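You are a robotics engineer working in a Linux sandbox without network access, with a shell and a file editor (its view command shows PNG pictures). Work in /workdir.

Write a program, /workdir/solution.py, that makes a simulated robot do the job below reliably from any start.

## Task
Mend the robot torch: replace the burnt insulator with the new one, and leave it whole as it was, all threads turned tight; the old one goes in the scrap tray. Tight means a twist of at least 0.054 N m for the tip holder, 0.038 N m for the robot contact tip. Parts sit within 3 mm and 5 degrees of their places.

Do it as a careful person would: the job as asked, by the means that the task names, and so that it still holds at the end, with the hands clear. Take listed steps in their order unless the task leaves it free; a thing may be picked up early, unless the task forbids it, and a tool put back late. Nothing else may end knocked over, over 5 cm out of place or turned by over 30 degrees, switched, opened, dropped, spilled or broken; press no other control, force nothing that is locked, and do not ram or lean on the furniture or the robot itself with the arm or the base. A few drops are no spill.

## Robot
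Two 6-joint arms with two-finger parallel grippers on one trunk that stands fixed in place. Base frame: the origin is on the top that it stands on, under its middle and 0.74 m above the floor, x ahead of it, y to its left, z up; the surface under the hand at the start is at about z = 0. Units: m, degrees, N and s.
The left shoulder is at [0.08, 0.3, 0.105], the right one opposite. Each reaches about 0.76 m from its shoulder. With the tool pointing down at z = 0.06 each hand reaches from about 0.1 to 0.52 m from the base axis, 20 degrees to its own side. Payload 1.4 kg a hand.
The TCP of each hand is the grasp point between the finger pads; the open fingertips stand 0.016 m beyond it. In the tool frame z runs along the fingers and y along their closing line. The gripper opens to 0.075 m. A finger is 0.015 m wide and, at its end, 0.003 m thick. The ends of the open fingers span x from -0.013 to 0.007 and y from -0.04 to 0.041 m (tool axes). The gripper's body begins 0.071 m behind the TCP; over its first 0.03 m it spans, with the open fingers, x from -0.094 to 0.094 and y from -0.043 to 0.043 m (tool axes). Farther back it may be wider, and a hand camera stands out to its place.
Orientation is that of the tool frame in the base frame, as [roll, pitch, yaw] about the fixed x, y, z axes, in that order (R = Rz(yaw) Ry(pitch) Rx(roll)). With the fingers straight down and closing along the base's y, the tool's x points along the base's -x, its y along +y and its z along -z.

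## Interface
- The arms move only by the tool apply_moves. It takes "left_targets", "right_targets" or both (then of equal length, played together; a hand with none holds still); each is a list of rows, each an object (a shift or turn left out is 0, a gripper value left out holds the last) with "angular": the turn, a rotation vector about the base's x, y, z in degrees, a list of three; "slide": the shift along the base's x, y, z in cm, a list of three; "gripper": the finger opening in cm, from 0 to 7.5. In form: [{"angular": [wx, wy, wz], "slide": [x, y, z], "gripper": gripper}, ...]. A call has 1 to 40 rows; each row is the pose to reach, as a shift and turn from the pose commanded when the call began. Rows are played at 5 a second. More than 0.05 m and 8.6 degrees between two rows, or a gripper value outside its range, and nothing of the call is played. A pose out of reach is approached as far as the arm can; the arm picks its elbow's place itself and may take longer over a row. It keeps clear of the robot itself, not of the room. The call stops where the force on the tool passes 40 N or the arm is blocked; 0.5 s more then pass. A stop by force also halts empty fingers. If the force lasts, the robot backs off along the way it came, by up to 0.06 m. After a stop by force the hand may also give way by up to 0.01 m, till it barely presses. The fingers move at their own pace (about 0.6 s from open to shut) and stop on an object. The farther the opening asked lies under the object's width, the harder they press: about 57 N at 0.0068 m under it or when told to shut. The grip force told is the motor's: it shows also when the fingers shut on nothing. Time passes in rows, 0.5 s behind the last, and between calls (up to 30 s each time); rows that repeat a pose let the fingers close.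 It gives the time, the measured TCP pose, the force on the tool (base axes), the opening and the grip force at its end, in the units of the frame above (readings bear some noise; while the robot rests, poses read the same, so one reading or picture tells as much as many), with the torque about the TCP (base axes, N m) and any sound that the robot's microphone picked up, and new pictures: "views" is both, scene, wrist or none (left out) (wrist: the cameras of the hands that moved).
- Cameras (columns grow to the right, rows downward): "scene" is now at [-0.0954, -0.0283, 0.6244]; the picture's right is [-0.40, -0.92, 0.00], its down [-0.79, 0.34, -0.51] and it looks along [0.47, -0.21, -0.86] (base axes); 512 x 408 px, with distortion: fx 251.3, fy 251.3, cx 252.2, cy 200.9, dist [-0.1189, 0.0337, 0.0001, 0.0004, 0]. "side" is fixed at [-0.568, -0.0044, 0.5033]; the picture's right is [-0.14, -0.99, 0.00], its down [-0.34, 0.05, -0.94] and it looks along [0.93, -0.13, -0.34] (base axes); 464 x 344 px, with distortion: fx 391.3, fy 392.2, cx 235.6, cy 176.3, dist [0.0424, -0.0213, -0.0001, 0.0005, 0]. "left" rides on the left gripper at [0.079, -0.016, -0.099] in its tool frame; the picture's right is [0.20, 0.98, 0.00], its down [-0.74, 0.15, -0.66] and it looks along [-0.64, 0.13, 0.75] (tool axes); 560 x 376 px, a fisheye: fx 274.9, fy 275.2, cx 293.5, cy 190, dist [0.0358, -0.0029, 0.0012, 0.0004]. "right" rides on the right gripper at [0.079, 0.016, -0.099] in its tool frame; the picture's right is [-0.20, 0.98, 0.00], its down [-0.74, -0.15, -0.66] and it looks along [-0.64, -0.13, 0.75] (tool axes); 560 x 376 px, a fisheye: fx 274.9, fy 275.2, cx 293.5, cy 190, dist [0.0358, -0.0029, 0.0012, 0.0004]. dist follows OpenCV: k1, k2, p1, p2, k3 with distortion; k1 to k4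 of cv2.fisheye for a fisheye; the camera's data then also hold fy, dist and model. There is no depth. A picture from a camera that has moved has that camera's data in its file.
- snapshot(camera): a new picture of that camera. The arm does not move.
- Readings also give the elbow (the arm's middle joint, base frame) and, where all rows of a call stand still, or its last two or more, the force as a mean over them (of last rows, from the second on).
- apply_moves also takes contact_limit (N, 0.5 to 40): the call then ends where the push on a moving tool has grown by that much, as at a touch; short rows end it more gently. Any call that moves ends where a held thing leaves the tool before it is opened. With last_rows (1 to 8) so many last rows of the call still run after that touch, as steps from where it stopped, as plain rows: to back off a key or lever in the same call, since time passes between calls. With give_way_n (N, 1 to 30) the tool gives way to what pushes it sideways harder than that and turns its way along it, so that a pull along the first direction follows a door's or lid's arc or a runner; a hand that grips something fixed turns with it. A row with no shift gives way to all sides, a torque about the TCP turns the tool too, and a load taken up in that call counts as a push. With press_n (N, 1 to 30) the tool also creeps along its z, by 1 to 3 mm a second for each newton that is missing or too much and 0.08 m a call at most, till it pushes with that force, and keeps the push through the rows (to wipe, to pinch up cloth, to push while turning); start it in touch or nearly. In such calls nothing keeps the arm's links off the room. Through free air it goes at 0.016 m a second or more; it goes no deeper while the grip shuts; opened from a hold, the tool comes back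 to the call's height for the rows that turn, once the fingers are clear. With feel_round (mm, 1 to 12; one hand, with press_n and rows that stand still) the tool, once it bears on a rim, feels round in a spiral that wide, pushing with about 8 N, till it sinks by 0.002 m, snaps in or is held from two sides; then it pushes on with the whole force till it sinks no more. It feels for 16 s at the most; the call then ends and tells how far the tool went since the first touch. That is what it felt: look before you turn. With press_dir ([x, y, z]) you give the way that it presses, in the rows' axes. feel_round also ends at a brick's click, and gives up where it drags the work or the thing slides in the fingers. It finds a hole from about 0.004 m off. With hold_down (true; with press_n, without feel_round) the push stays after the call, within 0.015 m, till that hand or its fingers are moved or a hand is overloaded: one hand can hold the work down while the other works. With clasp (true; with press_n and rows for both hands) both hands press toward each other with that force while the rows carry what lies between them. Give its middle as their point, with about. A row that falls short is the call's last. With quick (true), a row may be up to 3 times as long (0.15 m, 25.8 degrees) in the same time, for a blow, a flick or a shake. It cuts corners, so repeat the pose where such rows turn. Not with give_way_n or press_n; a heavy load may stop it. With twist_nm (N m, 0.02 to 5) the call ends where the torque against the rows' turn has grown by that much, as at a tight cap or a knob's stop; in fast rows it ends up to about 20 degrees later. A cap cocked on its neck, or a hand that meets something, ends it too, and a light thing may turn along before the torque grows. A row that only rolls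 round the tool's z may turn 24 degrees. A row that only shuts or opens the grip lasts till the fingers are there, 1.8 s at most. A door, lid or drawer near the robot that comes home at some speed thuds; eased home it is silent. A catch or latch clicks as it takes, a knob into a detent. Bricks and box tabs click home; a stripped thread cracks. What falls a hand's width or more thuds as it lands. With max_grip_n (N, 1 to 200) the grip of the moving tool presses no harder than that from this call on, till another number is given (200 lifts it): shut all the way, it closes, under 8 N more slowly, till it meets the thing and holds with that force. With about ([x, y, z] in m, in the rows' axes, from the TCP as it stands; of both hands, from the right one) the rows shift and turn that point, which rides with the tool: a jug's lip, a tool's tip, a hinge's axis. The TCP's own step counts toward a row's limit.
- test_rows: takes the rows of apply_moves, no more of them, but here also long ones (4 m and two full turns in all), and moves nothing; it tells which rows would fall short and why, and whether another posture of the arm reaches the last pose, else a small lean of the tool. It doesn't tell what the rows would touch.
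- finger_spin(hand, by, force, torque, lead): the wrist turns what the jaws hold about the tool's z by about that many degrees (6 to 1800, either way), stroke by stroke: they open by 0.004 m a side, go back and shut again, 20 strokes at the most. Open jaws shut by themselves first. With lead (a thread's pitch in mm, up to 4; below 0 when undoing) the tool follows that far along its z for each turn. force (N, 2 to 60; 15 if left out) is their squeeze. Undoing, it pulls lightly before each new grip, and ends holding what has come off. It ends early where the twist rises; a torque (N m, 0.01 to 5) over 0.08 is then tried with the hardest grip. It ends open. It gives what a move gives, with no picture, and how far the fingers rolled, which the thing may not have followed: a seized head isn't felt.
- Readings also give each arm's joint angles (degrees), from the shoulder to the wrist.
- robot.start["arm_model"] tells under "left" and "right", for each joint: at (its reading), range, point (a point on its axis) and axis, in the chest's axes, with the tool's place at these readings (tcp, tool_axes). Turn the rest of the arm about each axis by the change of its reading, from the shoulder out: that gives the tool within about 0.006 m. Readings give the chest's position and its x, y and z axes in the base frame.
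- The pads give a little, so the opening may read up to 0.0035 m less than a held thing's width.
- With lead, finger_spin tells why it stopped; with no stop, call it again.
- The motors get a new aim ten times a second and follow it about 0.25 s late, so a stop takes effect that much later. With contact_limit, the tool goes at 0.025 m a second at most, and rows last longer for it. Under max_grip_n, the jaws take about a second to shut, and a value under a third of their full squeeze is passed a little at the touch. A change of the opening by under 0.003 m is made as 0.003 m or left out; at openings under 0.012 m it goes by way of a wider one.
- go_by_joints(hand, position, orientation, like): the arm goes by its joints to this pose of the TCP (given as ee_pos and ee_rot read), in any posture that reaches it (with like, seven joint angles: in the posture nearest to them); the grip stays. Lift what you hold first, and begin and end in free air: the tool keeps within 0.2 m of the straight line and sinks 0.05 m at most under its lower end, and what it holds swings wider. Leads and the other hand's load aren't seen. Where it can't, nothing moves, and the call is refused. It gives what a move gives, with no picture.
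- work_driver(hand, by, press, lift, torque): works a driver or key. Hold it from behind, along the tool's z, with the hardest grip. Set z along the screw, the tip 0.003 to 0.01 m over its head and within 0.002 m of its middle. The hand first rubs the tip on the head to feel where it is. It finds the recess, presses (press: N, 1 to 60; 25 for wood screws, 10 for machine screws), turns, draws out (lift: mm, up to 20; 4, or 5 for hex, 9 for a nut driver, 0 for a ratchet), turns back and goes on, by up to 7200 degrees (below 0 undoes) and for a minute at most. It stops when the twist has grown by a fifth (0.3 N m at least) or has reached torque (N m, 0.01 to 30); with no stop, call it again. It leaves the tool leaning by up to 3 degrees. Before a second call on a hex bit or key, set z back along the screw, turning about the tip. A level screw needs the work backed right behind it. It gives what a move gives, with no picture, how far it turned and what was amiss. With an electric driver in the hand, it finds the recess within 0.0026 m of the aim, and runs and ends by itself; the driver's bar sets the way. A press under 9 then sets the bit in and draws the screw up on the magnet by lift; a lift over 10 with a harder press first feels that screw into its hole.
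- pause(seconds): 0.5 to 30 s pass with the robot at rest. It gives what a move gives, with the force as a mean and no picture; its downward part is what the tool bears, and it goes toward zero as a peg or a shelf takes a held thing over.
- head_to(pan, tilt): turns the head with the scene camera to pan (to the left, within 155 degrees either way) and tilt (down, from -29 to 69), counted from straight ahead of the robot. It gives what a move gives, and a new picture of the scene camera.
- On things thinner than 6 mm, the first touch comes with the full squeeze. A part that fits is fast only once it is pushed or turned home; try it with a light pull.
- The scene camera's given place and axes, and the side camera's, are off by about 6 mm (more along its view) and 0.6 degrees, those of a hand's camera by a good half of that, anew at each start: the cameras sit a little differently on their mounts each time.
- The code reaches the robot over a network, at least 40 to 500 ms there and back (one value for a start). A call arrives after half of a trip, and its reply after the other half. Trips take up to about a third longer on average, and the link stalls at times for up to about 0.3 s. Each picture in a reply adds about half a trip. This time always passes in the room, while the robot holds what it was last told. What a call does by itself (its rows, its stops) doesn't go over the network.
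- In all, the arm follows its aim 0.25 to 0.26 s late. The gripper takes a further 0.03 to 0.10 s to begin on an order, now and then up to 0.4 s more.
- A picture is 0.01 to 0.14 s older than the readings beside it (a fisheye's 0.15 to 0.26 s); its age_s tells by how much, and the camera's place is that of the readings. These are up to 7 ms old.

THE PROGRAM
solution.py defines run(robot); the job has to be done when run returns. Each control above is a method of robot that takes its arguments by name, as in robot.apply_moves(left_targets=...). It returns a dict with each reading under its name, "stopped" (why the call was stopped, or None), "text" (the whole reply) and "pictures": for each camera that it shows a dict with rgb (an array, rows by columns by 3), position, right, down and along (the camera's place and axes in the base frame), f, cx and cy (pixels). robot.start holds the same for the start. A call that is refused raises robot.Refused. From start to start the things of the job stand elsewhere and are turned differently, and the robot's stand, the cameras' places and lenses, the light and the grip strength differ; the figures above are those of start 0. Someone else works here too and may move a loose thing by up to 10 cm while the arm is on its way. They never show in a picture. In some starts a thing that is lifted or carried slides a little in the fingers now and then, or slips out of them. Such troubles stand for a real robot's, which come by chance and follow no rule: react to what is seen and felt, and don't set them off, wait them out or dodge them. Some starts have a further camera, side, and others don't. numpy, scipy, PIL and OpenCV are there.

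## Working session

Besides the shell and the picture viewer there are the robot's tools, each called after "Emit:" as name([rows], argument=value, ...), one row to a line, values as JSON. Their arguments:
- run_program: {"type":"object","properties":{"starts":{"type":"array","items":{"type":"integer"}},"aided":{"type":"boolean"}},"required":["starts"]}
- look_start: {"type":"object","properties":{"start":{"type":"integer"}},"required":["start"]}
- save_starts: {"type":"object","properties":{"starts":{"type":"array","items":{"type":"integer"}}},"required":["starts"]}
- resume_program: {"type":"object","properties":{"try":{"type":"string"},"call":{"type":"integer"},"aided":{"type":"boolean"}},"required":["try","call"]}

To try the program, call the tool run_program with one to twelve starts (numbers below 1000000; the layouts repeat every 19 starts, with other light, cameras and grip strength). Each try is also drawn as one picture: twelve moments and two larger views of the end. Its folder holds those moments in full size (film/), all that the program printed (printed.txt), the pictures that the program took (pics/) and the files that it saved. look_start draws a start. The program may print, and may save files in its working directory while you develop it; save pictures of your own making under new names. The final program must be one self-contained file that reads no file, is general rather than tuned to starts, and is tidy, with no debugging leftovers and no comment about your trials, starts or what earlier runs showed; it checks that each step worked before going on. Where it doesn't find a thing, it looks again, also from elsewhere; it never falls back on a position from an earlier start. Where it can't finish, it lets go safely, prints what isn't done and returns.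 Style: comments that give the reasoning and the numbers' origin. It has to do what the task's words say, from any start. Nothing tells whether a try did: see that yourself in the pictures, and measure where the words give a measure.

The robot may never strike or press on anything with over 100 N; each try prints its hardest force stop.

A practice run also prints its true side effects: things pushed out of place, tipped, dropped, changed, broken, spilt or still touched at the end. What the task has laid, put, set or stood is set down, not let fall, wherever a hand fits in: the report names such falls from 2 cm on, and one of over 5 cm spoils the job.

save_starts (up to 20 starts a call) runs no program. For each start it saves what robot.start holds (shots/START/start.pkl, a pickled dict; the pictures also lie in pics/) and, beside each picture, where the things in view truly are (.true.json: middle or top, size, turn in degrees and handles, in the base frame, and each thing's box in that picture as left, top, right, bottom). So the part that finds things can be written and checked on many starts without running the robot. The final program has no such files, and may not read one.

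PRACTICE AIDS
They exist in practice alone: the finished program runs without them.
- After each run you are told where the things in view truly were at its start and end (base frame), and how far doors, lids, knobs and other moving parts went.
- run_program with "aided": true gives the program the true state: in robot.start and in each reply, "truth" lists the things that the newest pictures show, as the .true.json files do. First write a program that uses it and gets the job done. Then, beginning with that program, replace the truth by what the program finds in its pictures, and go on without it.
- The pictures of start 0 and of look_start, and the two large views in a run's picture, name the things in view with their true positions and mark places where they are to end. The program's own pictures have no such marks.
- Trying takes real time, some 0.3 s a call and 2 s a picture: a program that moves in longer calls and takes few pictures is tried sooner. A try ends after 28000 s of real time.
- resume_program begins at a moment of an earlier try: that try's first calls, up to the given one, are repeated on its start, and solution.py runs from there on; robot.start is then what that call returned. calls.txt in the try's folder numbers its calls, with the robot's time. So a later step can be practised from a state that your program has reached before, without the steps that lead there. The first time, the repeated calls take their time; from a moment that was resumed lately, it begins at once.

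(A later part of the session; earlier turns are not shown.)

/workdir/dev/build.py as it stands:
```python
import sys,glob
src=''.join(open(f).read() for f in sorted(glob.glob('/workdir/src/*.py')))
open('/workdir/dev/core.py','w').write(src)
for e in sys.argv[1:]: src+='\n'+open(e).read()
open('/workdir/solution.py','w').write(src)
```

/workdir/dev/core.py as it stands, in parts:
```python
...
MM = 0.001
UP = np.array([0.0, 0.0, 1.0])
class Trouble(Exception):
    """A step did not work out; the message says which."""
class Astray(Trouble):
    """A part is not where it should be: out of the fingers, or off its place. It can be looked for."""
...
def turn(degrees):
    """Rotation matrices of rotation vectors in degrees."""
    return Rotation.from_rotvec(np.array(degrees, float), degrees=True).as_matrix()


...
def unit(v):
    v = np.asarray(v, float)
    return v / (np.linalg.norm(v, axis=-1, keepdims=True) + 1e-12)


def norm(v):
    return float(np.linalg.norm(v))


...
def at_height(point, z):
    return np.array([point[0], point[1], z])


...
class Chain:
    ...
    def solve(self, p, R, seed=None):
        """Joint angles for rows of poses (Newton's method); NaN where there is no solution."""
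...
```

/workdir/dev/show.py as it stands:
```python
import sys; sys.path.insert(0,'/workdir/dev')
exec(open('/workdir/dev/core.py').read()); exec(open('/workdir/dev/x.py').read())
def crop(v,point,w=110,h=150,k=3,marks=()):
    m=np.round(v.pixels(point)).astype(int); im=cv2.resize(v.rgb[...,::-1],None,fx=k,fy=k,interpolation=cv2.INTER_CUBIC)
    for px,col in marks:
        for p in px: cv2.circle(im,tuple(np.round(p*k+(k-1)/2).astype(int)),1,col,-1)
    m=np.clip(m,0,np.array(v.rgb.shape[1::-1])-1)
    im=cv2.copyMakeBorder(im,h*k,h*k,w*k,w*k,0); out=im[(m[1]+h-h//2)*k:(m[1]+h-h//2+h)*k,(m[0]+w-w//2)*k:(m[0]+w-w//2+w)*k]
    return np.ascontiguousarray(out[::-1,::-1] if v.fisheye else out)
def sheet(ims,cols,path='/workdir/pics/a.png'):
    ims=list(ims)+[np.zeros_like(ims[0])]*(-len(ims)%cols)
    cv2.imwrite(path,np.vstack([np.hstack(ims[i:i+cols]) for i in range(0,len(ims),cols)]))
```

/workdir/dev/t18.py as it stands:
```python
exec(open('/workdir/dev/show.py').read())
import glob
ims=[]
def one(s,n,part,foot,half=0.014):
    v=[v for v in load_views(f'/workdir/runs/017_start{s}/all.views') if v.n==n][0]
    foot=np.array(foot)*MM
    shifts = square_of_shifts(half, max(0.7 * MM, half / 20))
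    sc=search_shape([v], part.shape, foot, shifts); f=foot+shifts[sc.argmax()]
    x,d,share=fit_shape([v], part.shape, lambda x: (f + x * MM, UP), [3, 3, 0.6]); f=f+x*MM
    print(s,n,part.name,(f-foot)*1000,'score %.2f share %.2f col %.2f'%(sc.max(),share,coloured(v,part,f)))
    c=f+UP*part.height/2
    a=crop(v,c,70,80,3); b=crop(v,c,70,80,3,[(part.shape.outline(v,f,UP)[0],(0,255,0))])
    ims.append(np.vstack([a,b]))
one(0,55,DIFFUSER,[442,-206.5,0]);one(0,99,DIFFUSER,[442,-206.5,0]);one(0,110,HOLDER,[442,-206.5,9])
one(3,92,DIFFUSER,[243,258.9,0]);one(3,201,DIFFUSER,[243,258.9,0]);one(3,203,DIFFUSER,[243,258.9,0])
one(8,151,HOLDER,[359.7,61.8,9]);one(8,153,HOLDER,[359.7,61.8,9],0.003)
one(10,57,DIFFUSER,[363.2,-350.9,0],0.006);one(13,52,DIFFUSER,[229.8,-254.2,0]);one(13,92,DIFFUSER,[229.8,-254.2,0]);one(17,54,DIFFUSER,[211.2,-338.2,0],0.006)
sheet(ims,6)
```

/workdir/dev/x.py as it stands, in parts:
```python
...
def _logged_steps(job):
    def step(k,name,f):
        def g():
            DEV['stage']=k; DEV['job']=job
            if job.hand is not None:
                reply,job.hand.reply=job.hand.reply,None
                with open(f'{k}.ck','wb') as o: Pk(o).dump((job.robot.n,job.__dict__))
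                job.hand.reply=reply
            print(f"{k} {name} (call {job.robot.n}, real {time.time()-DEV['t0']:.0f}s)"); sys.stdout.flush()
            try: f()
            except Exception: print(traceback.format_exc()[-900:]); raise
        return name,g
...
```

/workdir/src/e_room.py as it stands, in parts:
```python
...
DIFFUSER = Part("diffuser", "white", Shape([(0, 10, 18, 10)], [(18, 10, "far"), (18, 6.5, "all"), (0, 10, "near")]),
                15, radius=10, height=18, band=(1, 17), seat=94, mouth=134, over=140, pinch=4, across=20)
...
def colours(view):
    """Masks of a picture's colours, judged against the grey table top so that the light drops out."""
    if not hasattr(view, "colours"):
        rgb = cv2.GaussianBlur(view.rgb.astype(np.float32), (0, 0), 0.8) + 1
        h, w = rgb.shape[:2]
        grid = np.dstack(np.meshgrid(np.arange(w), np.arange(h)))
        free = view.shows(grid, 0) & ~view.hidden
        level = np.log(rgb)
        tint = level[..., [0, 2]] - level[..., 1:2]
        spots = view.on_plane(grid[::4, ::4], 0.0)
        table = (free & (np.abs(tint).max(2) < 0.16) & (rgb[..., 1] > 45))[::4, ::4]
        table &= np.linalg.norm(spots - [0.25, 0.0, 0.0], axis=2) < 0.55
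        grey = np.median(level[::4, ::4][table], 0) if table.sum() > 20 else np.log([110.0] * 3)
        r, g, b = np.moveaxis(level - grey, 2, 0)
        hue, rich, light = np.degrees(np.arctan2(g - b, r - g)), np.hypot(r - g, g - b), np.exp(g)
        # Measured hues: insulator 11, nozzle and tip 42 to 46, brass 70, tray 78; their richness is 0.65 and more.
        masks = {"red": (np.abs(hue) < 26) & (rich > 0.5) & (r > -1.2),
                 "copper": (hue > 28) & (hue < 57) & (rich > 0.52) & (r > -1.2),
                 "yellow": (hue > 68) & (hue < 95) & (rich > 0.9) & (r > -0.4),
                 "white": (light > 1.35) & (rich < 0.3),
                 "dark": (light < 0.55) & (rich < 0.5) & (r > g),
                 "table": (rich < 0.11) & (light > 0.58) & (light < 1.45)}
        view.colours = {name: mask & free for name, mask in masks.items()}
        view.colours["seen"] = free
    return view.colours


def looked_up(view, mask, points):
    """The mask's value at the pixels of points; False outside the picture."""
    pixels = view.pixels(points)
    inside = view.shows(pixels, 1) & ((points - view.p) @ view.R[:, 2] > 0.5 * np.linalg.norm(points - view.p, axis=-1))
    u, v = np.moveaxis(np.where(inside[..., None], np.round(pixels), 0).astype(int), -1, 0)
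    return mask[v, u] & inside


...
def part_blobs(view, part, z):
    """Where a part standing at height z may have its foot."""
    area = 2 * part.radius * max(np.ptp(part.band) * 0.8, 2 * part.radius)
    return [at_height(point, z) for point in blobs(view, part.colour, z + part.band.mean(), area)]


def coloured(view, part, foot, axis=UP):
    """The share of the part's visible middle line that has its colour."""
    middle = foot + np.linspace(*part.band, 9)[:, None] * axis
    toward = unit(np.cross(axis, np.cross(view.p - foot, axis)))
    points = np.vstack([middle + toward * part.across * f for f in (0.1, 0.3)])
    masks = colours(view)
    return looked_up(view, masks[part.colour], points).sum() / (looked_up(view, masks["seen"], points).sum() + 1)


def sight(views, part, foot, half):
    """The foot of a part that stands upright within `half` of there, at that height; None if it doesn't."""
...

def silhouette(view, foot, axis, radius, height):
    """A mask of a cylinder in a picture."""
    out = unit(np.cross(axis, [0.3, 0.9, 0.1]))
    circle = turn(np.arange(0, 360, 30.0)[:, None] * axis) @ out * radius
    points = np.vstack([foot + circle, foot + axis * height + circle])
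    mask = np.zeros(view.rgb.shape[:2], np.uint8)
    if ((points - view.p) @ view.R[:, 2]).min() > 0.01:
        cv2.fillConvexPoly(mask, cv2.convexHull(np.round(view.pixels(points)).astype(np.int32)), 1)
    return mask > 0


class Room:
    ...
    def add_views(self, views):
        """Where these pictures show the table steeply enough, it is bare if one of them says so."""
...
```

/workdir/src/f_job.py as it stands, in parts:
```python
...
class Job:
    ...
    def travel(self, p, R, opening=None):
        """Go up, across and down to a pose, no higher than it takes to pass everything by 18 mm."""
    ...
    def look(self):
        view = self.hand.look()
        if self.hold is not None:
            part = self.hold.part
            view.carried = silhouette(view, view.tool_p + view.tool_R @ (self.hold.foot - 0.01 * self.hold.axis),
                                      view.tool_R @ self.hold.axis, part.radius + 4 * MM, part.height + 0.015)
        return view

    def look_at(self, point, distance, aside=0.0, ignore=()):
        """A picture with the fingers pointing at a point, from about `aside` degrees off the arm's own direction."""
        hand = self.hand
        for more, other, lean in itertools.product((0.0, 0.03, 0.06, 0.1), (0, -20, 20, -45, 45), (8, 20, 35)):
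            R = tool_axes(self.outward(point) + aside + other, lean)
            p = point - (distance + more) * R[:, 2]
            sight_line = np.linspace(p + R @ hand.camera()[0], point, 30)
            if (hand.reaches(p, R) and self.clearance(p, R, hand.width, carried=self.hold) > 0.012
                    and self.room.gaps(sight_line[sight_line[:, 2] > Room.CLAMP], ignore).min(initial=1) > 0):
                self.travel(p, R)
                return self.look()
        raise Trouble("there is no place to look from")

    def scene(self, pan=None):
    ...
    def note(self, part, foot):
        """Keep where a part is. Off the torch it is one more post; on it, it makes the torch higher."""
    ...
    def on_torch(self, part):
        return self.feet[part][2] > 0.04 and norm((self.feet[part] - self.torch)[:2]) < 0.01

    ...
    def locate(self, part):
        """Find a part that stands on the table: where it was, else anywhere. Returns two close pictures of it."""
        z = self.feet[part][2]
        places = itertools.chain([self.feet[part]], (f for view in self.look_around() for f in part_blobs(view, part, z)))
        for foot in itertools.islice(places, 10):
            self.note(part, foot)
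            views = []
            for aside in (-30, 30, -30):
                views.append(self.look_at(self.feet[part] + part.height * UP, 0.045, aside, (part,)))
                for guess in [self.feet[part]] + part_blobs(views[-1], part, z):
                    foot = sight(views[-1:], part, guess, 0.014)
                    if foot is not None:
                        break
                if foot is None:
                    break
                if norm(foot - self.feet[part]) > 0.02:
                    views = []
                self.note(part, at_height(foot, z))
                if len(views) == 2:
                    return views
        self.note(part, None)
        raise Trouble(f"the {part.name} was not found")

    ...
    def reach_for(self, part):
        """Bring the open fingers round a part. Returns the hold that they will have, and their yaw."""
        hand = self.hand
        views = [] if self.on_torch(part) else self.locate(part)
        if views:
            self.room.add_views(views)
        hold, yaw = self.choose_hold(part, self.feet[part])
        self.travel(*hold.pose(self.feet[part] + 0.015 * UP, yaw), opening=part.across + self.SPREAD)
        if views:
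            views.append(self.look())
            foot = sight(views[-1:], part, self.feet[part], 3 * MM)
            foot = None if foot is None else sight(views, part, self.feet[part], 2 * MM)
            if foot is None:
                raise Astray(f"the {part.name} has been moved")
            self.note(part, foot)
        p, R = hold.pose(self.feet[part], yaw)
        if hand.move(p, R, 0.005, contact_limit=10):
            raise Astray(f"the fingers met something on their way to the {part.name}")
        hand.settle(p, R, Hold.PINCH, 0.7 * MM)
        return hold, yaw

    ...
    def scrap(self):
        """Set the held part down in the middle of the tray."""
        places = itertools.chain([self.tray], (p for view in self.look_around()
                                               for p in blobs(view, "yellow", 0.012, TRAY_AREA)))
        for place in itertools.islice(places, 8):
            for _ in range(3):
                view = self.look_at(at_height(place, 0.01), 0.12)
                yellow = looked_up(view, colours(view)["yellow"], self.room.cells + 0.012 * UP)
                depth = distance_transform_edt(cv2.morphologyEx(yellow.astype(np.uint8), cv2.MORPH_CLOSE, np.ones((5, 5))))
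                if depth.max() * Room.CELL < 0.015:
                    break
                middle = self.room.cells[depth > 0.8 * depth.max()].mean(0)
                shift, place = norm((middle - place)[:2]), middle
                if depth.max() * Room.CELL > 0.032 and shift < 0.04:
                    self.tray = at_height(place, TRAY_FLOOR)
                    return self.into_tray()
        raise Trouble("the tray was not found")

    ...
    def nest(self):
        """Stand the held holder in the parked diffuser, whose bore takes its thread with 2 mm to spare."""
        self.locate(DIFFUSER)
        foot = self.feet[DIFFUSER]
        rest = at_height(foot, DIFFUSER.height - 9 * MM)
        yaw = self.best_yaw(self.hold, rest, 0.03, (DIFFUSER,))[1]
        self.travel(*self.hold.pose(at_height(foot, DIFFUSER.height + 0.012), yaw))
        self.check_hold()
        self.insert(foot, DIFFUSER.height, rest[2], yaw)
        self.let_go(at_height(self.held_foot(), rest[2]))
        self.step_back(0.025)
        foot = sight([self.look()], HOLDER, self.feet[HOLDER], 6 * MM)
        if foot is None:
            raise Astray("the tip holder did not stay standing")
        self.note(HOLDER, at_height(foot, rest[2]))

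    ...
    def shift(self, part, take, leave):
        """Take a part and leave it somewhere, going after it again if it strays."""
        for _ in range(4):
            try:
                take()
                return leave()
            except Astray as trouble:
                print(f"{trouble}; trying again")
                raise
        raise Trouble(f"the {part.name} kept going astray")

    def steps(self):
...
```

```bash
cd /workdir && python3 - <<'E'
import re
p='src/e_room.py'; s=open(p).read()
s=s.replace('''                 "white": (light > 1.35) & (rich < 0.3),
''','''                 "white": (light > 1.15 * cv2.blur(light, (41, 41))) & (light > 0.7) & (rich < 0.35),
''')
s=s.replace('''def silhouette(view''','''def intersect(sightings, z):
    """The foot that best suits (view, foot) pairs and a height known to 0.7 mm.

    The first joint's play shifts each view by about 0.8 mm. The last view is that of the arm as
    it stands, so it counts most.
    """
    H = np.outer(UP, UP) / 0.7 ** 2
    g = H @ UP * z
    for k, (view, foot) in enumerate(sightings):
        ray = unit(foot - view.p)
        across = (np.eye(3) - np.outer(ray, ray)) / (0.25 if k == len(sightings) - 1 else 0.8) ** 2
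        H, g = H + across, g + across @ foot
    return np.linalg.solve(H, g)


def silhouette(view''')
s=s.replace('''    middle = foot + np.linspace(*part.band, 9)[:, None] * axis
    toward = unit(np.cross(axis, np.cross(view.p - foot, axis)))
    points = np.vstack([middle + toward * part.across * f for f in (0.1, 0.3)])
''','''    middle = foot + np.linspace(*part.band, 9)[:, None] * axis
    toward = unit(np.cross(axis, np.cross(view.p - foot, axis)))
    points = np.vstack([middle + turn(axis * a) @ toward * part.across * 0.4 for a in (-30, 30)])
''')
open(p,'w').write(s)
p='src/f_job.py'; s=open(p).read()
s=s.replace('''                self.travel(p, R)
                return self.look()
        raise Trouble("there is no place to look from")
''','''                self.travel(p, R)
                return self.look()
        return None
''')
s=s.replace('''            views = []
            for aside in (-30, 30, -30):
                views.append(self.look_at(self.feet[part] + part.height * UP, 0.045, aside, (part,)))
                for guess in [self.feet[part]] + part_blobs(views[-1], part, z):
                    foot = sight(views[-1:], part, guess, 0.014)
                    if foot is not None:
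                        break
                if foot is None:
                    break
                if norm(foot - self.feet[part]) > 0.02:
                    views = []
                self.note(part, at_height(foot, z))
                if len(views) == 2:
                    return views
''','''            sightings = []
            for aside in (-30, 30, -30):
                view = self.look_at(self.feet[part] + part.height * UP, 0.045, aside, (part,))
                guesses = [] if view is None else [self.feet[part]] + part_blobs(view, part, z)
                foot = next((f for f in (sight([view], part, g, 0.014) for g in guesses) if f is not None), None)
                if foot is None:
                    break
                sightings = [] if norm(foot - self.feet[part]) > 0.02 else sightings + [(view, foot)]
                self.note(part, at_height(foot, z))
                if len(sightings) == 2:
                    self.note(part, at_height(intersect(sightings, z), z))
                    return sightings
''')
s=s.replace('''        views = [] if self.on_torch(part) else self.locate(part)
        if views:
            self.room.add_views(views)
''','''        sightings = [] if self.on_torch(part) else self.locate(part)
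        if sightings:
            self.room.add_views([view for view, _ in sightings])
''')
s=s.replace('''        if views:
            views.append(self.look())
            foot = sight(views[-1:], part, self.feet[part], 3 * MM)
            foot = None if foot is None else sight(views, part, self.feet[part], 2 * MM)
            if foot is None:
                raise Astray(f"the {part.name} has been moved")
            self.note(part, foot)
''','''        if sightings:
            view = self.look()
            foot = sight([view], part, self.feet[part], 4 * MM)
            if foot is None:
                raise Astray(f"the {part.name} has been moved")
            self.note(part, intersect(sightings + [(view, foot)], self.feet[part][2]))
''')
s=s.replace('''                view = self.look_at(at_height(place, 0.01), 0.12)
''','''                view = self.look_at(at_height(place, 0.01), 0.12)
                if view is None:
                    break
''')
s=s.replace('''        self.locate(DIFFUSER)
        foot = self.feet[DIFFUSER]
''','''        self.locate(DIFFUSER)
        foot = self.feet[DIFFUSER]
''')
s=s.replace('''                print(f"{trouble}; trying again")
                raise
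''','''                print(f"{trouble}; trying again")
                if self.hold is not None or part not in self.feet or (self.feet[part][2] > 0.02 and not self.on_torch(part)):
                    raise
''')
open(p,'w').write(s)
E
python3 dev/build.py dev/x.py && python3 dev/t18.py
```

```text
0 55 diffuser [-0.06  0.03 -0.23] score 0.74 share 0.82 col 0.79
0 99 diffuser [-0.61  1.29 -0.18] score 0.58 share 0.73 col 0.58
0 110 tip holder [-1.34 -0.42 -0.39] score 0.71 share 0.82 col 0.84
3 92 diffuser [ 0.12  0.21 -0.22] score 0.70 share 0.79 col 0.84
3 201 diffuser [ 0.06 -0.32 -0.25] score 0.77 share 0.92 col 0.74
3 203 diffuser [ 0.15  0.18 -0.07] score 0.72 share 0.90 col 0.47
8 151 tip holder [-0.47 -0.95 -0.07] score 0.64 share 0.72 col 0.79
8 153 tip holder [ 0.29  1.79 -0.09] score 0.62 share 0.74 col 0.84
10 57 diffuser [-0.52  0.21  0.  ] score 0.68 share 0.83 col 0.47
13 52 diffuser [-0.02 -0.01 -0.23] score 0.77 share 0.93 col 0.74
13 92 diffuser [ 0.45 -1.12 -0.03] score 0.52 share 0.63 col 0.37
17 54 diffuser [-0.05  0.54 -0.22] score 0.76 share 0.87 col 0.84
```

```bash
cd /workdir && python3 - <<'E'
p='src/e_room.py'; s=open(p).read()
s=s.replace('''                 "dark":''','''                 "pale": (light > 0.62) & (rich < 0.35),
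                 "dark":''')
s=s.replace("part.across * 0.4 for","part.across * 0.35 for")
s=s.replace('''    return looked_up(view, masks[part.colour], points).sum() /''','''    colour = "pale" if part.colour == "white" else part.colour  # white is grey in the hand's shadow
    return looked_up(view, masks[colour], points).sum() /''')
open(p,'w').write(s)
p='dev/x.py'; s=open(p).read()
s=s.replace("print(traceback.format_exc()[-900:])","print(''.join(l for l in traceback.format_exc().splitlines(True) if 'File' in l or l[0]!=' ')[-500:])")
open(p,'w').write(s)
E
python3 dev/build.py dev/x.py && python3 dev/t18.py | cut -c1-100
```

```text
0 55 diffuser [-0.06  0.03 -0.23] score 0.74 share 0.82 col 0.95
0 99 diffuser [-0.61  1.29 -0.18] score 0.58 share 0.73 col 0.84
0 110 tip holder [-1.34 -0.42 -0.39] score 0.71 share 0.82 col 0.89
3 92 diffuser [ 0.12  0.21 -0.22] score 0.70 share 0.79 col 0.95
3 201 diffuser [ 0.06 -0.32 -0.25] score 0.77 share 0.92 col 0.95
3 203 diffuser [ 0.15  0.18 -0.07] score 0.72 share 0.90 col 0.95
8 151 tip holder [-0.47 -0.95 -0.07] score 0.64 share 0.72 col 0.89
8 153 tip holder [ 0.29  1.79 -0.09] score 0.62 share 0.74 col 0.95
10 57 diffuser [-0.52  0.21  0.  ] score 0.68 share 0.83 col 0.95
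13 52 diffuser [-0.02 -0.01 -0.23] score 0.77 share 0.93 col 0.95
13 92 diffuser [ 0.45 -1.12 -0.03] score 0.52 share 0.63 col 0.95
17 54 diffuser [-0.05  0.54 -0.22] score 0.76 share 0.87 col 0.95
```

Emit:
run_program(starts=[0,1,2,4,5,7,9,10,12,14,16,17], aided=true)

```text
start 0: the program ran to its end; ended at 621 s after 297 calls; force stops 0; side effects: none; picture: runs/018_start0/film.png
truly, at the start (base frame, m): new insulator middle [0.179, -0.199, 0.006], turned -111.0 degrees; robot contact tip middle [0.299, -0.182, 0.123], turned -45.0 degrees; long gas nozzle middle [0.299, -0.182, 0.095], turned -45.0 degrees; scrap top [0.372, -0.351, 0.004], turned -22.0 degrees; scrap tray middle [0.372, -0.351, 0.013], turned -22.0 degrees; magnifying glass middle [0.204, 0.43, 0.009], turned -20.0 degrees; parts block middle [0.179, 0.026, 0.009], turned -72.0 degrees; leaflet middle [0.558, -0.009, 0.133], turned -56.0 degrees
truly, at the end (base frame, m): new insulator middle [0.299, -0.182, 0.076], turned 170.0 degrees; robot contact tip middle [0.299, -0.182, 0.123], turned -38.0 degrees; long gas nozzle middle [0.3, -0.182, 0.095], turned -47.0 degrees; burnt insulator middle [0.368, -0.348, 0.01], turned -82.0 degrees; scrap top [0.372, -0.351, 0.004], turned -22.0 degrees; magnifying glass middle [0.204, 0.43, 0.009], turned -20.0 degrees; scrap tray middle [0.372, -0.351, 0.013], turned -22.0 degrees; parts block middle [0.179, 0.026, 0.009], turned -72.0 degrees; leaflet middle [0.558, -0.009, 0.133], turned -56.0 degrees
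t go at [ 369.75 -357.1     4.  ]
5 fit the new insulator (call 120, real 508s)
  [130|293s] grip new insulator w=19.1 lean 6.0 yaw 60 dfoot [0.21 0.   0.17] at [ 179.97 -204.81    0.72]
  [133|300s] hold new insulator x=[-0.11 -0.14 -1.46  0.1 ] +-[0.91 0.79 1.43] share 0.71 foot [ 299.57 -187.5    91.52] *[0.299, -0.181, 0.097] y173.0 t0
  [141|312s] inserted dz=0.1 dxy=[-0.17 -0.01]
  [142|313s] let go at [ 300.57 -188.67   70.15]
  [144|316s] seat new insulator dz=0.1 share 0.77 colour 0.95 *[0.3, -0.182, 0.076] y171.0 t0
6 screw in the tip holder (call 144, real 585s)
  [157|337s] grip tip holder w=15.8 lean -0.3 yaw -0 dfoot [-1.51 -0.   -1.79] at [ 440.76 -206.09    8.88]
  [160|344s] hold tip holder x=[ 0.16  0.23 -0.28 -0.04] +-[1.44 0.79 1.74] share 0.77 foot [ 298.72 -189.05   88.94] *[0.298, -0.181, 0.11] y-38.0 t1
  [167|354s] inserted dz=-0.3 dxy=[-0.57  0.29]
  [168|355s] let go at [ 300.57 -188.67   77.  ]
    ![191] t=456.9 ['stopped in row 26 (right hand): the torque grew by the amount asked; the commanded pose is now the measured one']
  [199|470s] twist True lags [0.1 0.1 0.1 0.  0.1 2.2 0.3 0.7 0.3 1.3 1.5 2.  3.3 0.5]
7 tighten the contact tip (call 200, real 927s)
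  [202|474s] seat tip holder dz=1.1 share 0.83 colour 0.84 *[0.299, -0.182, 0.093] y-38.0 t0
  [230|504s] twist False lags [0.9 0.8 0.7 1.  1.  1.4 1.4 0.9 1.  1.  0.9 1.  0.9 1. ]
  [245|522s] twist True lags [0.2 0.2 1.1 1.2 0.9 1.3 1.  1.  0.9 0.8 1.2 1.1 1.4 0.1]
8 fit the diffuser (call 246, real 1068s)
  [254|544s] grip diffuser w=18.7 lean 6.2 yaw 15 dfoot [0.38 0.   0.13] at [ 441.93 -206.43   -0.22]
  [257|550s] hold diffuser x=[-0.65 -0.59 -1.99 -0.03] +-[0.83 0.64 1.19] share 0.82 foot [ 301.5  -188.44  146.23] *[0.3, -0.181, 0.155] y-45.0 t0
  [265|563s] inserted dz=0.4 dxy=[-0.08 -0.5 ]
  [266|564s] let go at [ 300.57 -188.67   94.42]
  [268|566s] seat diffuser dz=0.2 share 0.45 colour 0.95 *[0.299, -0.182, 0.103] y-46.0 t0
9 push on the nozzle (call 268, real 1157s)
  [279|588s] grip nozzle w=26.1 lean 10.0 yaw -30 dfoot [-0.61  0.   -1.15] at [382.68 -79.43  -0.14]
  [282|594s] hold nozzle x=[ 0.8   0.45 -0.45  0.11] +-[0.62 0.67 0.72] share 0.89 foot [ 300.31 -188.55  146.94] *[0.299, -0.181, 0.194] y-46.0 t1
    ![290] t=610.5 ['heard: snap']
  [292|614s] inserted dz=-1.5 dxy=[0.8  0.66]
  [293|615s] let go at [ 300.57 -188.67   46.51]
  [295|617s] seat nozzle dz=1.0 share 0.90 colour 0.95 *[0.3, -0.182, 0.095] y-47.0 t1
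The torch is mended.
end real 1273s

start 1: the program ran to its end; ended at 659 s after 276 calls; force stops 0; side effects: none; picture: runs/018_start1/film.png
truly, at the start (base frame, m): new insulator middle [0.298, 0.248, 0.006], turned 111.0 degrees; long gas nozzle middle [0.384, 0.267, 0.095], turned -135.0 degrees; scrap top [0.215, 0.157, 0.004], turned -137.0 degrees; scrap tray middle [0.215, 0.157, 0.013], turned -137.0 degrees; leaflet middle [0.654, 0.124, 0.133], turned -155.0 degrees
truly, at the end (base frame, m): new insulator middle [0.384, 0.267, 0.076], turned 160.0 degrees; long gas nozzle middle [0.385, 0.266, 0.095], turned -81.0 degrees; burnt insulator middle [0.221, 0.155, 0.01], turned -171.0 degrees; scrap top [0.215, 0.157, 0.004], turned -137.0 degrees; scrap tray middle [0.215, 0.157, 0.013], turned -137.0 degrees; parts block middle [0.585, 0.391, 0.009], turned -101.0 degrees; leaflet middle [0.654, 0.124, 0.133], turned -155.0 degrees
-0.16 -1.56 -0.13] +-[0.96 0.85 1.46] share 0.62 foot [216.07 155.15  49.16] *[0.22, 0.154, 0.055] y-171.0 t0
  [121|300s] let go at [217.18 155.54   4.  ]
5 fit the new insulator (call 123, real 620s)
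  [131|326s] grip new insulator w=18.8 lean 40.1 yaw -46 dfoot [0.46 0.   0.14] at [296.57 248.96   1.56]
  [134|333s] hold new insulator x=[-0.11 -0.15  0.95  0.04] +-[0.79 0.93 1.21] share 0.49 foot [381.43 267.    91.34] *[0.383, 0.266, 0.096] y160.0 t1
  [160|375s] inserted dz=1.8 dxy=[ 1.3 -0.3]
  [161|376s] let go at [381.92 267.11  71.77]
  [163|379s] seat new insulator dz=1.7 share 0.48 colour 0.95 *[0.384, 0.267, 0.076] y160.0 t0
6 screw in the tip holder (call 163, real 765s)
  [173|400s] grip tip holder w=15.7 lean 0.1 yaw 90 dfoot [ 0.87  0.   -0.22] at [360.72 127.     9.33]
  [176|406s] hold tip holder x=[ 0.81  0.44 -0.64 -0.04] +-[1.39 0.78 1.82] share 0.80 foot [381.36 269.27  88.1 ] *[0.384, 0.269, 0.108] y-131.0 t0
  [183|416s] inserted dz=0.2 dxy=[-0.12  0.14]
  [184|417s] let go at [381.92 267.11  77.  ]
    ![207] t=521.2 ['stopped in row 25 (left hand): the torque grew by the amount asked; the commanded pose is now the measured one']
  [215|536s] twist True lags [0.1 0.1 0.1 0.  0.2 5.2 0.1 0.7 0.5 1.4 1.3 1.4 2.8 0.3]
7 tighten the contact tip (call 216, real 1139s)
  [218|540s] seat tip holder dz=-0.7 share 0.83 colour 0.89 *[0.384, 0.267, 0.093] y-131.0 t0
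  [223|548s] twist True lags [0.5 1.4 1.3 1.4 2.8 0.3 0.3 0.4 0.3 0.6 0.2 1.3 1.5 0.1]
8 fit the diffuser (call 224, real 1167s)
  [234|574s] grip diffuser w=19.3 lean 6.2 yaw -0 dfoot [0.68 0.   0.44] at [297.07  98.57   0.21]
  [237|581s] hold diffuser x=[-0.18 -0.42 -1.53  0.15] +-[0.82 0.62 1.11] share 0.77 foot [382.1  264.21 149.93] *[0.384, 0.264, 0.16] y141.0 t0
  [244|593s] inserted dz=-0.1 dxy=[1.01 0.04]
  [245|594s] let go at [381.92 267.11  93.86]
  [247|597s] seat diffuser dz=0.8 share 0.59 colour 0.95 *[0.384, 0.267, 0.103] y141.0 t0
9 push on the nozzle (call 247, real 1273s)
  [255|617s] grip nozzle w=26.0 lean 24.1 yaw -61 dfoot [ 0.56  0.   -0.21] at [328.65 389.68   0.82]
  [258|624s] hold nozzle x=[-1.28 -0.64 -0.95 -0.04] +-[0.48 0.75 0.99] share 0.90 foot [378.58 269.64 145.49] *[0.382, 0.267, 0.191] y-81.0 t2
    ![270] t=649.4 ['heard: snap']
  [271|651s] inserted dz=0.3 dxy=[ 2.24 -0.42]
  [272|653s] let go at [381.92 267.11  48.35]
  [274|655s] seat nozzle dz=1.7 share 0.89 colour 0.95 *[0.385, 0.266, 0.095] y-81.0 t2
The torch is mended.
end real 1406s

start 2: the program ran to its end; ended at 581 s after 255 calls; force stops 0; side effects: none; picture: runs/018_start2/film.png
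truly, at the start (base frame, m): new insulator middle [0.194, -0.192, 0.006], turned 143.0 degrees; robot contact tip middle [0.299, -0.182, 0.123], turned -45.0 degrees; long gas nozzle middle [0.299, -0.182, 0.095], turned -45.0 degrees; scrap top [0.46, -0.398, 0.004], turned -47.0 degrees; scrap tray middle [0.46, -0.398, 0.013], turned -47.0 degrees; leaflet middle [0.554, -0.094, 0.133], turned -55.0 degrees; magnifying glass middle [0.204, 0.43, 0.009], turned -20.0 degrees; parts block middle [0.192, -0.055, 0.009], turned -22.0 degrees
truly, at the end (base frame, m): new insulator middle [0.299, -0.182, 0.076], turned -139.0 degrees; robot contact tip middle [0.299, -0.182, 0.123], turned -39.0 degrees; long gas nozzle middle [0.299, -0.182, 0.095], turned -99.0 degrees; burnt insulator middle [0.454, -0.386, 0.01], turned -84.0 degrees; scrap top [0.46, -0.398, 0.004], turned -47.0 degrees; parts block middle [0.192, -0.055, 0.009], turned -22.0 degrees; leaflet middle [0.554, -0.094, 0.133], turned -55.0 degrees; magnifying glass middle [0.204, 0.43, 0.009], turned -20.0 degrees; scrap tray middle [0.46, -0.398, 0.013], turned -47.0 degrees
 foot [ 450.07 -386.4    51.67] *[0.456, -0.387, 0.058] y-83.0 t0
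  [120|263s] let go at [ 448.48 -385.15    4.  ]
5 fit the new insulator (call 122, real 554s)
  [133|301s] grip new insulator w=18.7 lean 6.1 yaw -90 dfoot [ 0.15  0.   -0.19] at [ 187.25 -188.98    0.47]
  [136|308s] hold new insulator x=[-1.26 -0.61 -2.19 -0.01] +-[0.84 0.63 1.36] share 0.83 foot [ 295.65 -178.69   91.28] *[0.301, -0.182, 0.097] y-140.0 t1
  [144|319s] inserted dz=-0.1 dxy=[ 0.11 -0.25]
  [145|320s] let go at [ 293.33 -178.53   69.9 ]
  [147|323s] seat new insulator dz=-0.4 share 0.63 colour 0.95 *[0.299, -0.182, 0.076] y-140.0 t0
6 screw in the tip holder (call 147, real 635s)
  [155|339s] grip tip holder w=15.8 lean -0.0 yaw 75 dfoot [ 0.4  -0.    0.31] at [339.72 -47.36   8.56]
  [158|345s] hold tip holder x=[ 0.24 -0.09  0.91  0.15] +-[1.45 0.75 1.76] share 0.75 foot [ 291.34 -177.31   87.78] *[0.298, -0.18, 0.109] y-39.0 t0
  [163|352s] inserted dz=-1.1 dxy=[-0.67  0.09]
  [164|353s] let go at [ 293.33 -178.53   77.  ]
    ![187] t=457.0 ['stopped in row 25 (right hand): the torque grew by the amount asked; the commanded pose is now the measured one']
  [196|471s] twist True lags [0.2 0.2 0.  0.  5.5 0.6 1.3 0.6 1.5 1.9 1.6 1.9 2.6 0.4]
7 tighten the contact tip (call 197, real 980s)
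  [199|475s] seat tip holder dz=-0.0 share 0.70 colour 0.89 *[0.299, -0.182, 0.093] y-39.0 t0
  [207|485s] twist True lags [1.9 2.6 0.4 0.4 0.5 0.3 0.5 0.2 0.7 1.  1.2 1.3 1.5 0.2]
8 fit the diffuser (call 208, real 1011s)
  [218|508s] grip diffuser w=18.7 lean 6.0 yaw 75 dfoot [0.4 0.  0.2] at [338.07 -46.49   0.08]
  [221|516s] hold diffuser x=[ 0.36 -1.41 -2.55  0.05] +-[0.86 0.59 1.12] share 0.82 foot [ 293.17 -177.58  146.19] *[0.301, -0.18, 0.156] y-45.0 t0
  [227|526s] inserted dz=-0.2 dxy=[-1.06 -0.12]
  [228|527s] let go at [ 293.33 -178.53   93.8 ]
  [230|530s] seat diffuser dz=0.2 share 0.51 colour 0.95 *[0.299, -0.181, 0.103] y-46.0 t0
9 push on the nozzle (call 230, real 1113s)
  [239|550s] grip nozzle w=26.6 lean 9.8 yaw 45 dfoot [-0.79  0.   -0.88] at [ 253.89 -309.07   -0.  ]
  [242|556s] hold nozzle x=[-0.51  0.46  0.2   0.03] +-[0.6  0.61 0.66] share 0.83 foot [ 293.23 -178.65  148.24] *[0.299, -0.181, 0.195] y-99.0 t0
    ![248] t=570.2 ['heard: snap']
  [250|574s] inserted dz=-0.6 dxy=[0.86 1.15]
  [251|574s] let go at [ 293.33 -178.53   47.45]
  [253|577s] seat nozzle dz=0.4 share 0.89 colour 0.95 *[0.299, -0.182, 0.095] y-99.0 t0
The torch is mended.
end real 1223s

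start 4: the program ran to its end; ended at 707 s after 309 calls; force stops 0; side effects: none; picture: runs/018_start4/film.png
truly, at the start (base frame, m): new insulator middle [0.164, -0.002, 0.006], turned -40.0 degrees; robot contact tip middle [0.299, -0.182, 0.123], turned -45.0 degrees; long gas nozzle middle [0.299, -0.182, 0.095], turned -45.0 degrees; scrap top [0.383, -0.119, 0.004], turned -124.0 degrees; scrap tray middle [0.383, -0.119, 0.013], turned -124.0 degrees; parts block middle [0.257, 0.037, 0.009], turned -40.0 degrees; magnifying glass middle [0.204, 0.43, 0.009], turned -20.0 degrees; leaflet middle [0.617, -0.059, 0.133], turned -49.0 degrees
truly, at the end (base frame, m): new insulator middle [0.299, -0.181, 0.076], turned -83.0 degrees; robot contact tip middle [0.299, -0.182, 0.123], turned -38.0 degrees; long gas nozzle middle [0.3, -0.181, 0.095], turned -46.0 degrees; burnt insulator middle [0.384, -0.122, 0.01], turned -42.0 degrees; scrap top [0.383, -0.119, 0.004], turned -124.0 degrees; scrap tray middle [0.383, -0.119, 0.013], turned -124.0 degrees; parts block middle [0.257, 0.037, 0.009], turned -40.0 degrees; magnifying glass middle [0.204, 0.43, 0.009], turned -20.0 degrees; leaflet middle [0.617, -0.059, 0.133], turned -49.0 degrees
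et go at [ 391.65 -104.07    4.  ]
5 fit the new insulator (call 121, real 576s)
  [132|320s] grip new insulator w=19.2 lean 5.9 yaw 0 dfoot [-0.33  0.   -0.12] at [168.38  15.69   0.4 ]
  [135|327s] hold new insulator x=[ 0.17  0.09 -1.57 -0.09] +-[0.91 0.77 1.46] share 0.76 foot [ 306.33 -163.91   91.04] *[0.298, -0.181, 0.098] y-84.0 t0
  [158|365s] inserted dz=-0.3 dxy=[0.   0.88]
  [159|366s] let go at [ 307.27 -164.87   69.73]
  [161|369s] seat new insulator dz=-0.1 share 0.69 colour 0.89 *[0.299, -0.181, 0.076] y-83.0 t0
6 screw in the tip holder (call 161, real 707s)
  [169|394s] grip tip holder w=16.0 lean 0.2 yaw 0 dfoot [ 0.26  0.   -0.17] at [ 175.41 -132.06    9.25]
  [172|401s] hold tip holder x=[ 1.27 -0.56 -1.66  0.03] +-[1.45 0.84 1.69] share 0.78 foot [ 307.63 -164.     89.04] *[0.3, -0.181, 0.109] y-38.0 t0
  [176|407s] inserted dz=-0.2 dxy=[-0.52  0.06]
  [177|408s] let go at [ 307.27 -164.87   77.  ]
    ![200] t=513.1 ['stopped in row 25 (right hand): the torque grew by the amount asked; the commanded pose is now the measured one']
  [210|530s] twist True lags [0.1 0.1 0.  9.5 0.2 0.9 0.4 1.6 1.5 1.3 1.3 2.  3.2 0.5]
7 tighten the contact tip (call 211, real 1073s)
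  [213|534s] seat tip holder dz=0.5 share 0.76 colour 0.84 *[0.299, -0.182, 0.093] y-38.0 t0
  [241|569s] twist False lags [0.9 0.9 0.9 0.9 1.2 1.  1.2 0.9 1.3 1.1 0.9 1.1 1.  1.2]
  [257|592s] twist True lags [0.1 1.  1.  1.4 1.1 1.1 1.1 0.9 1.  0.9 1.  1.2 1.5 0. ]
8 fit the diffuser (call 258, real 1224s)
  [268|619s] grip diffuser w=18.8 lean 5.9 yaw 45 dfoot [ 0.23  0.   -0.52] at [ 174.75 -130.98    0.67]
  [271|628s] hold diffuser x=[-0.63 -0.66 -2.18 -0.08] +-[0.86 0.65 1.22] share 0.83 foot [ 307.43 -164.24  147.87] *[0.3, -0.181, 0.157] y-47.0 t0
  [280|643s] inserted dz=0.3 dxy=[0.2 0.2]
  [281|644s] let go at [ 307.27 -164.87   94.26]
  [283|647s] seat diffuser dz=0.8 share 0.55 colour 0.95 *[0.299, -0.182, 0.103] y-47.0 t0
9 push on the nozzle (call 283, real 1313s)
  [291|669s] grip nozzle w=26.0 lean 9.8 yaw 45 dfoot [-0.01  0.   -0.89] at [ 261.46 -292.57    0.13]
  [294|676s] hold nozzle x=[ 1.09  0.24  0.35 -0.04] +-[0.69 0.71 0.84] share 0.84 foot [ 305.4  -165.95  147.93] *[0.298, -0.183, 0.196] y-46.0 t0
    ![302] t=694.8 ['heard: snap']
  [304|698s] inserted dz=-1.9 dxy=[0.5  0.81]
  [305|700s] let go at [ 307.27 -164.87   46.1 ]
  [307|703s] seat nozzle dz=1.2 share 0.88 colour 0.95 *[0.3, -0.181, 0.095] y-46.0 t1
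The torch is mended.
end real 1417s

start 5: the program ran to its end; ended at 569 s after 261 calls; force stops 0; side effects: none; picture: runs/018_start5/film.png
truly, at the start (base frame, m): new insulator middle [0.293, 0.084, 0.006], turned -115.0 degrees; robot contact tip middle [0.313, 0.196, 0.123], turned -135.0 degrees; long gas nozzle middle [0.313, 0.196, 0.095], turned -135.0 degrees; scrap top [0.206, 0.021, 0.004], turned -126.0 degrees; parts block middle [0.515, 0.363, 0.009], turned -168.0 degrees; leaflet middle [0.569, 0.032, 0.133], turned -146.0 degrees; scrap tray middle [0.206, 0.021, 0.013], turned -126.0 degrees
truly, at the end (base frame, m): new insulator middle [0.313, 0.196, 0.076], turned -95.0 degrees; robot contact tip middle [0.313, 0.196, 0.123], turned 31.0 degrees; long gas nozzle middle [0.314, 0.195, 0.095], turned -130.0 degrees; burnt insulator middle [0.206, 0.018, 0.01], turned -173.0 degrees; scrap top [0.206, 0.021, 0.004], turned -126.0 degrees; scrap tray middle [0.206, 0.021, 0.013], turned -126.0 degrees; leaflet middle [0.569, 0.032, 0.133], turned -146.0 degrees; parts block middle [0.515, 0.363, 0.009], turned -168.0 degrees
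1.61 -0.06] +-[0.96 0.77 1.5 ] share 0.69 foot [202.11  11.64  50.55] *[0.207, 0.016, 0.056] y-174.0 t1
  [120|271s] let go at [201.41  13.18   4.  ]
5 fit the new insulator (call 122, real 550s)
  [130|289s] grip new insulator w=19.0 lean 10.1 yaw -0 dfoot [-0.22  0.   -0.25] at [289.51  80.27   0.15]
  [133|295s] hold new insulator x=[-0.99 -0.49 -0.83 -0.02] +-[0.92 0.84 1.85] share 0.76 foot [310.55 191.55  93.1 ] *[0.315, 0.196, 0.098] y-94.0 t0
  [139|304s] inserted dz=0.5 dxy=[-0.33  0.02]
  [140|304s] let go at [309.41 192.13  70.46]
  [142|307s] seat new insulator dz=-0.1 share 0.74 colour 0.95 *[0.313, 0.196, 0.076] y-95.0 t0
6 screw in the tip holder (call 142, real 610s)
  [150|326s] grip tip holder w=16.0 lean -0.2 yaw 0 dfoot [-0.64  0.   -0.44] at [253.43 315.12   9.  ]
  [153|332s] hold tip holder x=[ 0.17  0.65  0.44 -0.27] +-[1.46 0.74 1.9 ] share 0.78 foot [308.5  192.45  89.9 ] *[0.312, 0.196, 0.11] y31.0 t0
  [157|338s] inserted dz=-0.2 dxy=[0.38 0.34]
  [158|339s] let go at [309.41 192.13  77.  ]
    ![181] t=435.7 ['stopped in row 25 (left hand): the torque grew by the amount asked; the commanded pose is now the measured one']
  [189|449s] twist True lags [0.  0.3 0.3 0.  0.  5.3 0.  0.5 0.4 1.6 1.6 1.9 2.4 0.3]
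7 tighten the contact tip (call 190, real 926s)
  [192|453s] seat tip holder dz=-0.3 share 0.86 colour 0.95 *[0.313, 0.196, 0.093] y31.0 t0
  [212|474s] twist True lags [0.9 0.9 0.9 1.1 1.4 1.  1.3 1.1 0.7 1.  0.9 1.2 1.5 0.2]
8 fit the diffuser (call 213, real 990s)
  [221|498s] grip diffuser w=19.0 lean 5.9 yaw -0 dfoot [ 0.49  0.   -0.71] at [252.87 316.4   -0.04]
  [224|504s] hold diffuser x=[-0.11 -1.   -2.1  -0.04] +-[0.9  0.69 1.22] share 0.74 foot [311.37 191.65 150.14] *[0.316, 0.195, 0.16] y-134.0 t0
  [232|517s] inserted dz=-0.1 dxy=[-0.28  0.  ]
  [233|518s] let go at [309.41 192.13  93.88]
  [235|520s] seat diffuser dz=0.5 share 0.42 colour 0.95 *[0.313, 0.196, 0.103] y-133.0 t0
9 push on the nozzle (call 235, real 1088s)
  [244|537s] grip nozzle w=26.0 lean 13.9 yaw -0 dfoot [-0.27  0.    0.19] at [389.97 305.98   0.45]
  [247|544s] hold nozzle x=[ 0.55  0.13 -0.73 -0.27] +-[0.64 0.74 0.84] share 0.80 foot [307.79 192.53 147.13] *[0.313, 0.196, 0.195] y-131.0 t1
    ![254] t=558.6 ['heard: snap']
  [256|562s] inserted dz=-1.1 dxy=[ 1.73 -0.87]
  [257|563s] let go at [309.41 192.13  46.89]
  [259|566s] seat nozzle dz=1.3 share 0.93 colour 0.95 *[0.314, 0.195, 0.095] y-130.0 t1
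The torch is mended.
end real 1203s

start 7: the program ran to its end; ended at 699 s after 346 calls; force stops 0; side effects: none; picture: runs/018_start7/film.png
truly, at the start (base frame, m): new insulator middle [0.111, -0.095, 0.006], turned 81.0 degrees; robot contact tip middle [0.299, -0.182, 0.123], turned -45.0 degrees; long gas nozzle middle [0.299, -0.182, 0.095], turned -45.0 degrees; scrap top [0.417, -0.367, 0.004], turned -76.0 degrees; scrap tray middle [0.417, -0.367, 0.013], turned -76.0 degrees; magnifying glass middle [0.204, 0.43, 0.009], turned -20.0 degrees; parts block middle [0.293, -0.062, 0.009], turned -15.0 degrees; leaflet middle [0.475, 0.037, 0.133], turned -45.0 degrees
truly, at the end (base frame, m): new insulator middle [0.299, -0.182, 0.076], turned 30.0 degrees; robot contact tip middle [0.299, -0.182, 0.123], turned 142.0 degrees; long gas nozzle middle [0.299, -0.181, 0.095], turned -47.0 degrees; burnt insulator middle [0.42, -0.366, 0.01], turned -83.0 degrees; scrap top [0.417, -0.367, 0.004], turned -76.0 degrees; magnifying glass middle [0.204, 0.43, 0.009], turned -20.0 degrees; parts block middle [0.293, -0.062, 0.009], turned -15.0 degrees; scrap tray middle [0.417, -0.367, 0.013], turned -76.0 degrees; leaflet middle [0.475, 0.037, 0.133], turned -45.0 degrees
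37|314s] grip new insulator w=19.2 lean 6.2 yaw -0 dfoot [0.8  0.   0.18] at [111.41 -99.02   0.27]
  [140|321s] hold new insulator x=[ 0.23 -0.12 -1.83 -0.08] +-[0.93 0.76 1.4 ] share 0.68 foot [ 299.72 -190.02   91.  ] *[0.298, -0.181, 0.098] y31.0 t0
  [148|333s] inserted dz=-0.6 dxy=[0.53 0.58]
  [149|334s] let go at [ 300.66 -191.24   69.42]
  [151|336s] seat new insulator dz=0.5 share 0.74 colour 0.95 *[0.299, -0.182, 0.076] y30.0 t0
6 screw in the tip holder (call 151, real 655s)
  [160|356s] grip tip holder w=15.9 lean -0.1 yaw -0 dfoot [-0.33  0.   -0.48] at [ 262.27 -320.96    9.06]
  [163|364s] hold tip holder x=[ 0.48  0.63 -0.12  0.07] +-[1.45 0.72 1.71] share 0.80 foot [ 299.21 -188.76   90.09] *[0.298, -0.179, 0.11] y142.0 t0
  [169|373s] inserted dz=-0.0 dxy=[-0.    0.74]
  [170|374s] let go at [ 300.66 -191.24   77.  ]
    ![193] t=474.8 ['stopped in row 25 (right hand): the torque grew by the amount asked; the commanded pose is now the measured one']
  [202|490s] twist True lags [0.3 0.1 0.  0.1 6.4 0.8 1.  0.6 1.4 1.5 1.6 1.3 2.4 0.5]
7 tighten the contact tip (call 203, real 993s)
  [205|494s] seat tip holder dz=0.3 share 0.77 colour 0.84 *[0.299, -0.182, 0.093] y142.0 t0
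  [233|526s] twist False lags [1.2 1.  0.7 1.1 1.  1.2 1.1 1.3 1.1 0.9 1.  1.1 1.2 1.1]
  [262|559s] twist False lags [1.1 0.9 0.9 0.7 0.7 1.  0.9 1.3 1.1 1.1 0.9 1.  0.9 1.3]
  [286|588s] twist True lags [0.7 0.7 0.9 1.  1.1 0.9 1.  0.6 0.8 1.  1.4 1.  1.4 0.1]
8 fit the diffuser (call 287, real 1255s)
  [298|614s] grip diffuser w=19.0 lean 5.8 yaw -0 dfoot [-0.26  0.   -0.24] at [ 262.2 -319.8   -0. ]
  [301|621s] hold diffuser x=[-0.87 -0.7  -2.78 -0.08] +-[0.91 0.65 1.19] share 0.81 foot [ 300.84 -192.69  149.12] *[0.3, -0.183, 0.158] y-46.0 t0
  [308|633s] inserted dz=1.0 dxy=[0.   0.89]
  [309|634s] let go at [ 300.66 -191.24   94.99]
  [311|636s] seat diffuser dz=0.7 share 0.58 colour 0.95 *[0.299, -0.182, 0.103] y-47.0 t0
9 push on the nozzle (call 311, real 1335s)
  [323|658s] grip nozzle w=26.0 lean 10.0 yaw 30 dfoot [-0.15  0.    0.13] at [ 437.14 -190.08    0.1 ]
  [326|665s] hold nozzle x=[-0.07  0.09 -0.23 -0.1 ] +-[0.66 0.68 0.72] share 0.83 foot [ 300.75 -192.65  148.44] *[0.3, -0.183, 0.195] y-47.0 t0
    ![339] t=688.0 ['heard: snap']
  [341|692s] inserted dz=-1.2 dxy=[1.73 1.25]
  [342|693s] let go at [ 300.66 -191.24   46.83]
  [344|695s] seat nozzle dz=1.1 share 0.89 colour 0.95 *[0.299, -0.181, 0.095] y-47.0 t1
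The torch is mended.
end real 1450s

start 9: the program ran to its end; ended at 695 s after 348 calls; force stops 0; side effects: none; picture: runs/018_start9/film.png
truly, at the start (base frame, m): new insulator middle [0.237, -0.32, 0.006], turned 92.0 degrees; robot contact tip middle [0.299, -0.182, 0.123], turned -45.0 degrees; long gas nozzle middle [0.299, -0.182, 0.095], turned -45.0 degrees; scrap top [0.445, -0.44, 0.004], turned -18.0 degrees; magnifying glass middle [0.204, 0.43, 0.009], turned -20.0 degrees; scrap tray middle [0.445, -0.44, 0.013], turned -18.0 degrees; parts block middle [0.258, -0.068, 0.009], turned -53.0 degrees; leaflet middle [0.495, 0.045, 0.133], turned -50.0 degrees
truly, at the end (base frame, m): new insulator middle [0.299, -0.181, 0.076], turned 79.0 degrees; robot contact tip middle [0.299, -0.182, 0.123], turned -39.0 degrees; long gas nozzle middle [0.299, -0.182, 0.095], turned -32.0 degrees; burnt insulator middle [0.439, -0.439, 0.01], turned -93.0 degrees; scrap top [0.445, -0.44, 0.004], turned -18.0 degrees; magnifying glass middle [0.204, 0.43, 0.009], turned -20.0 degrees; parts block middle [0.258, -0.068, 0.009], turned -53.0 degrees; leaflet middle [0.495, 0.045, 0.133], turned -50.0 degrees; scrap tray middle [0.445, -0.44, 0.013], turned -18.0 degrees
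o at [ 444.   -435.93    4.  ]
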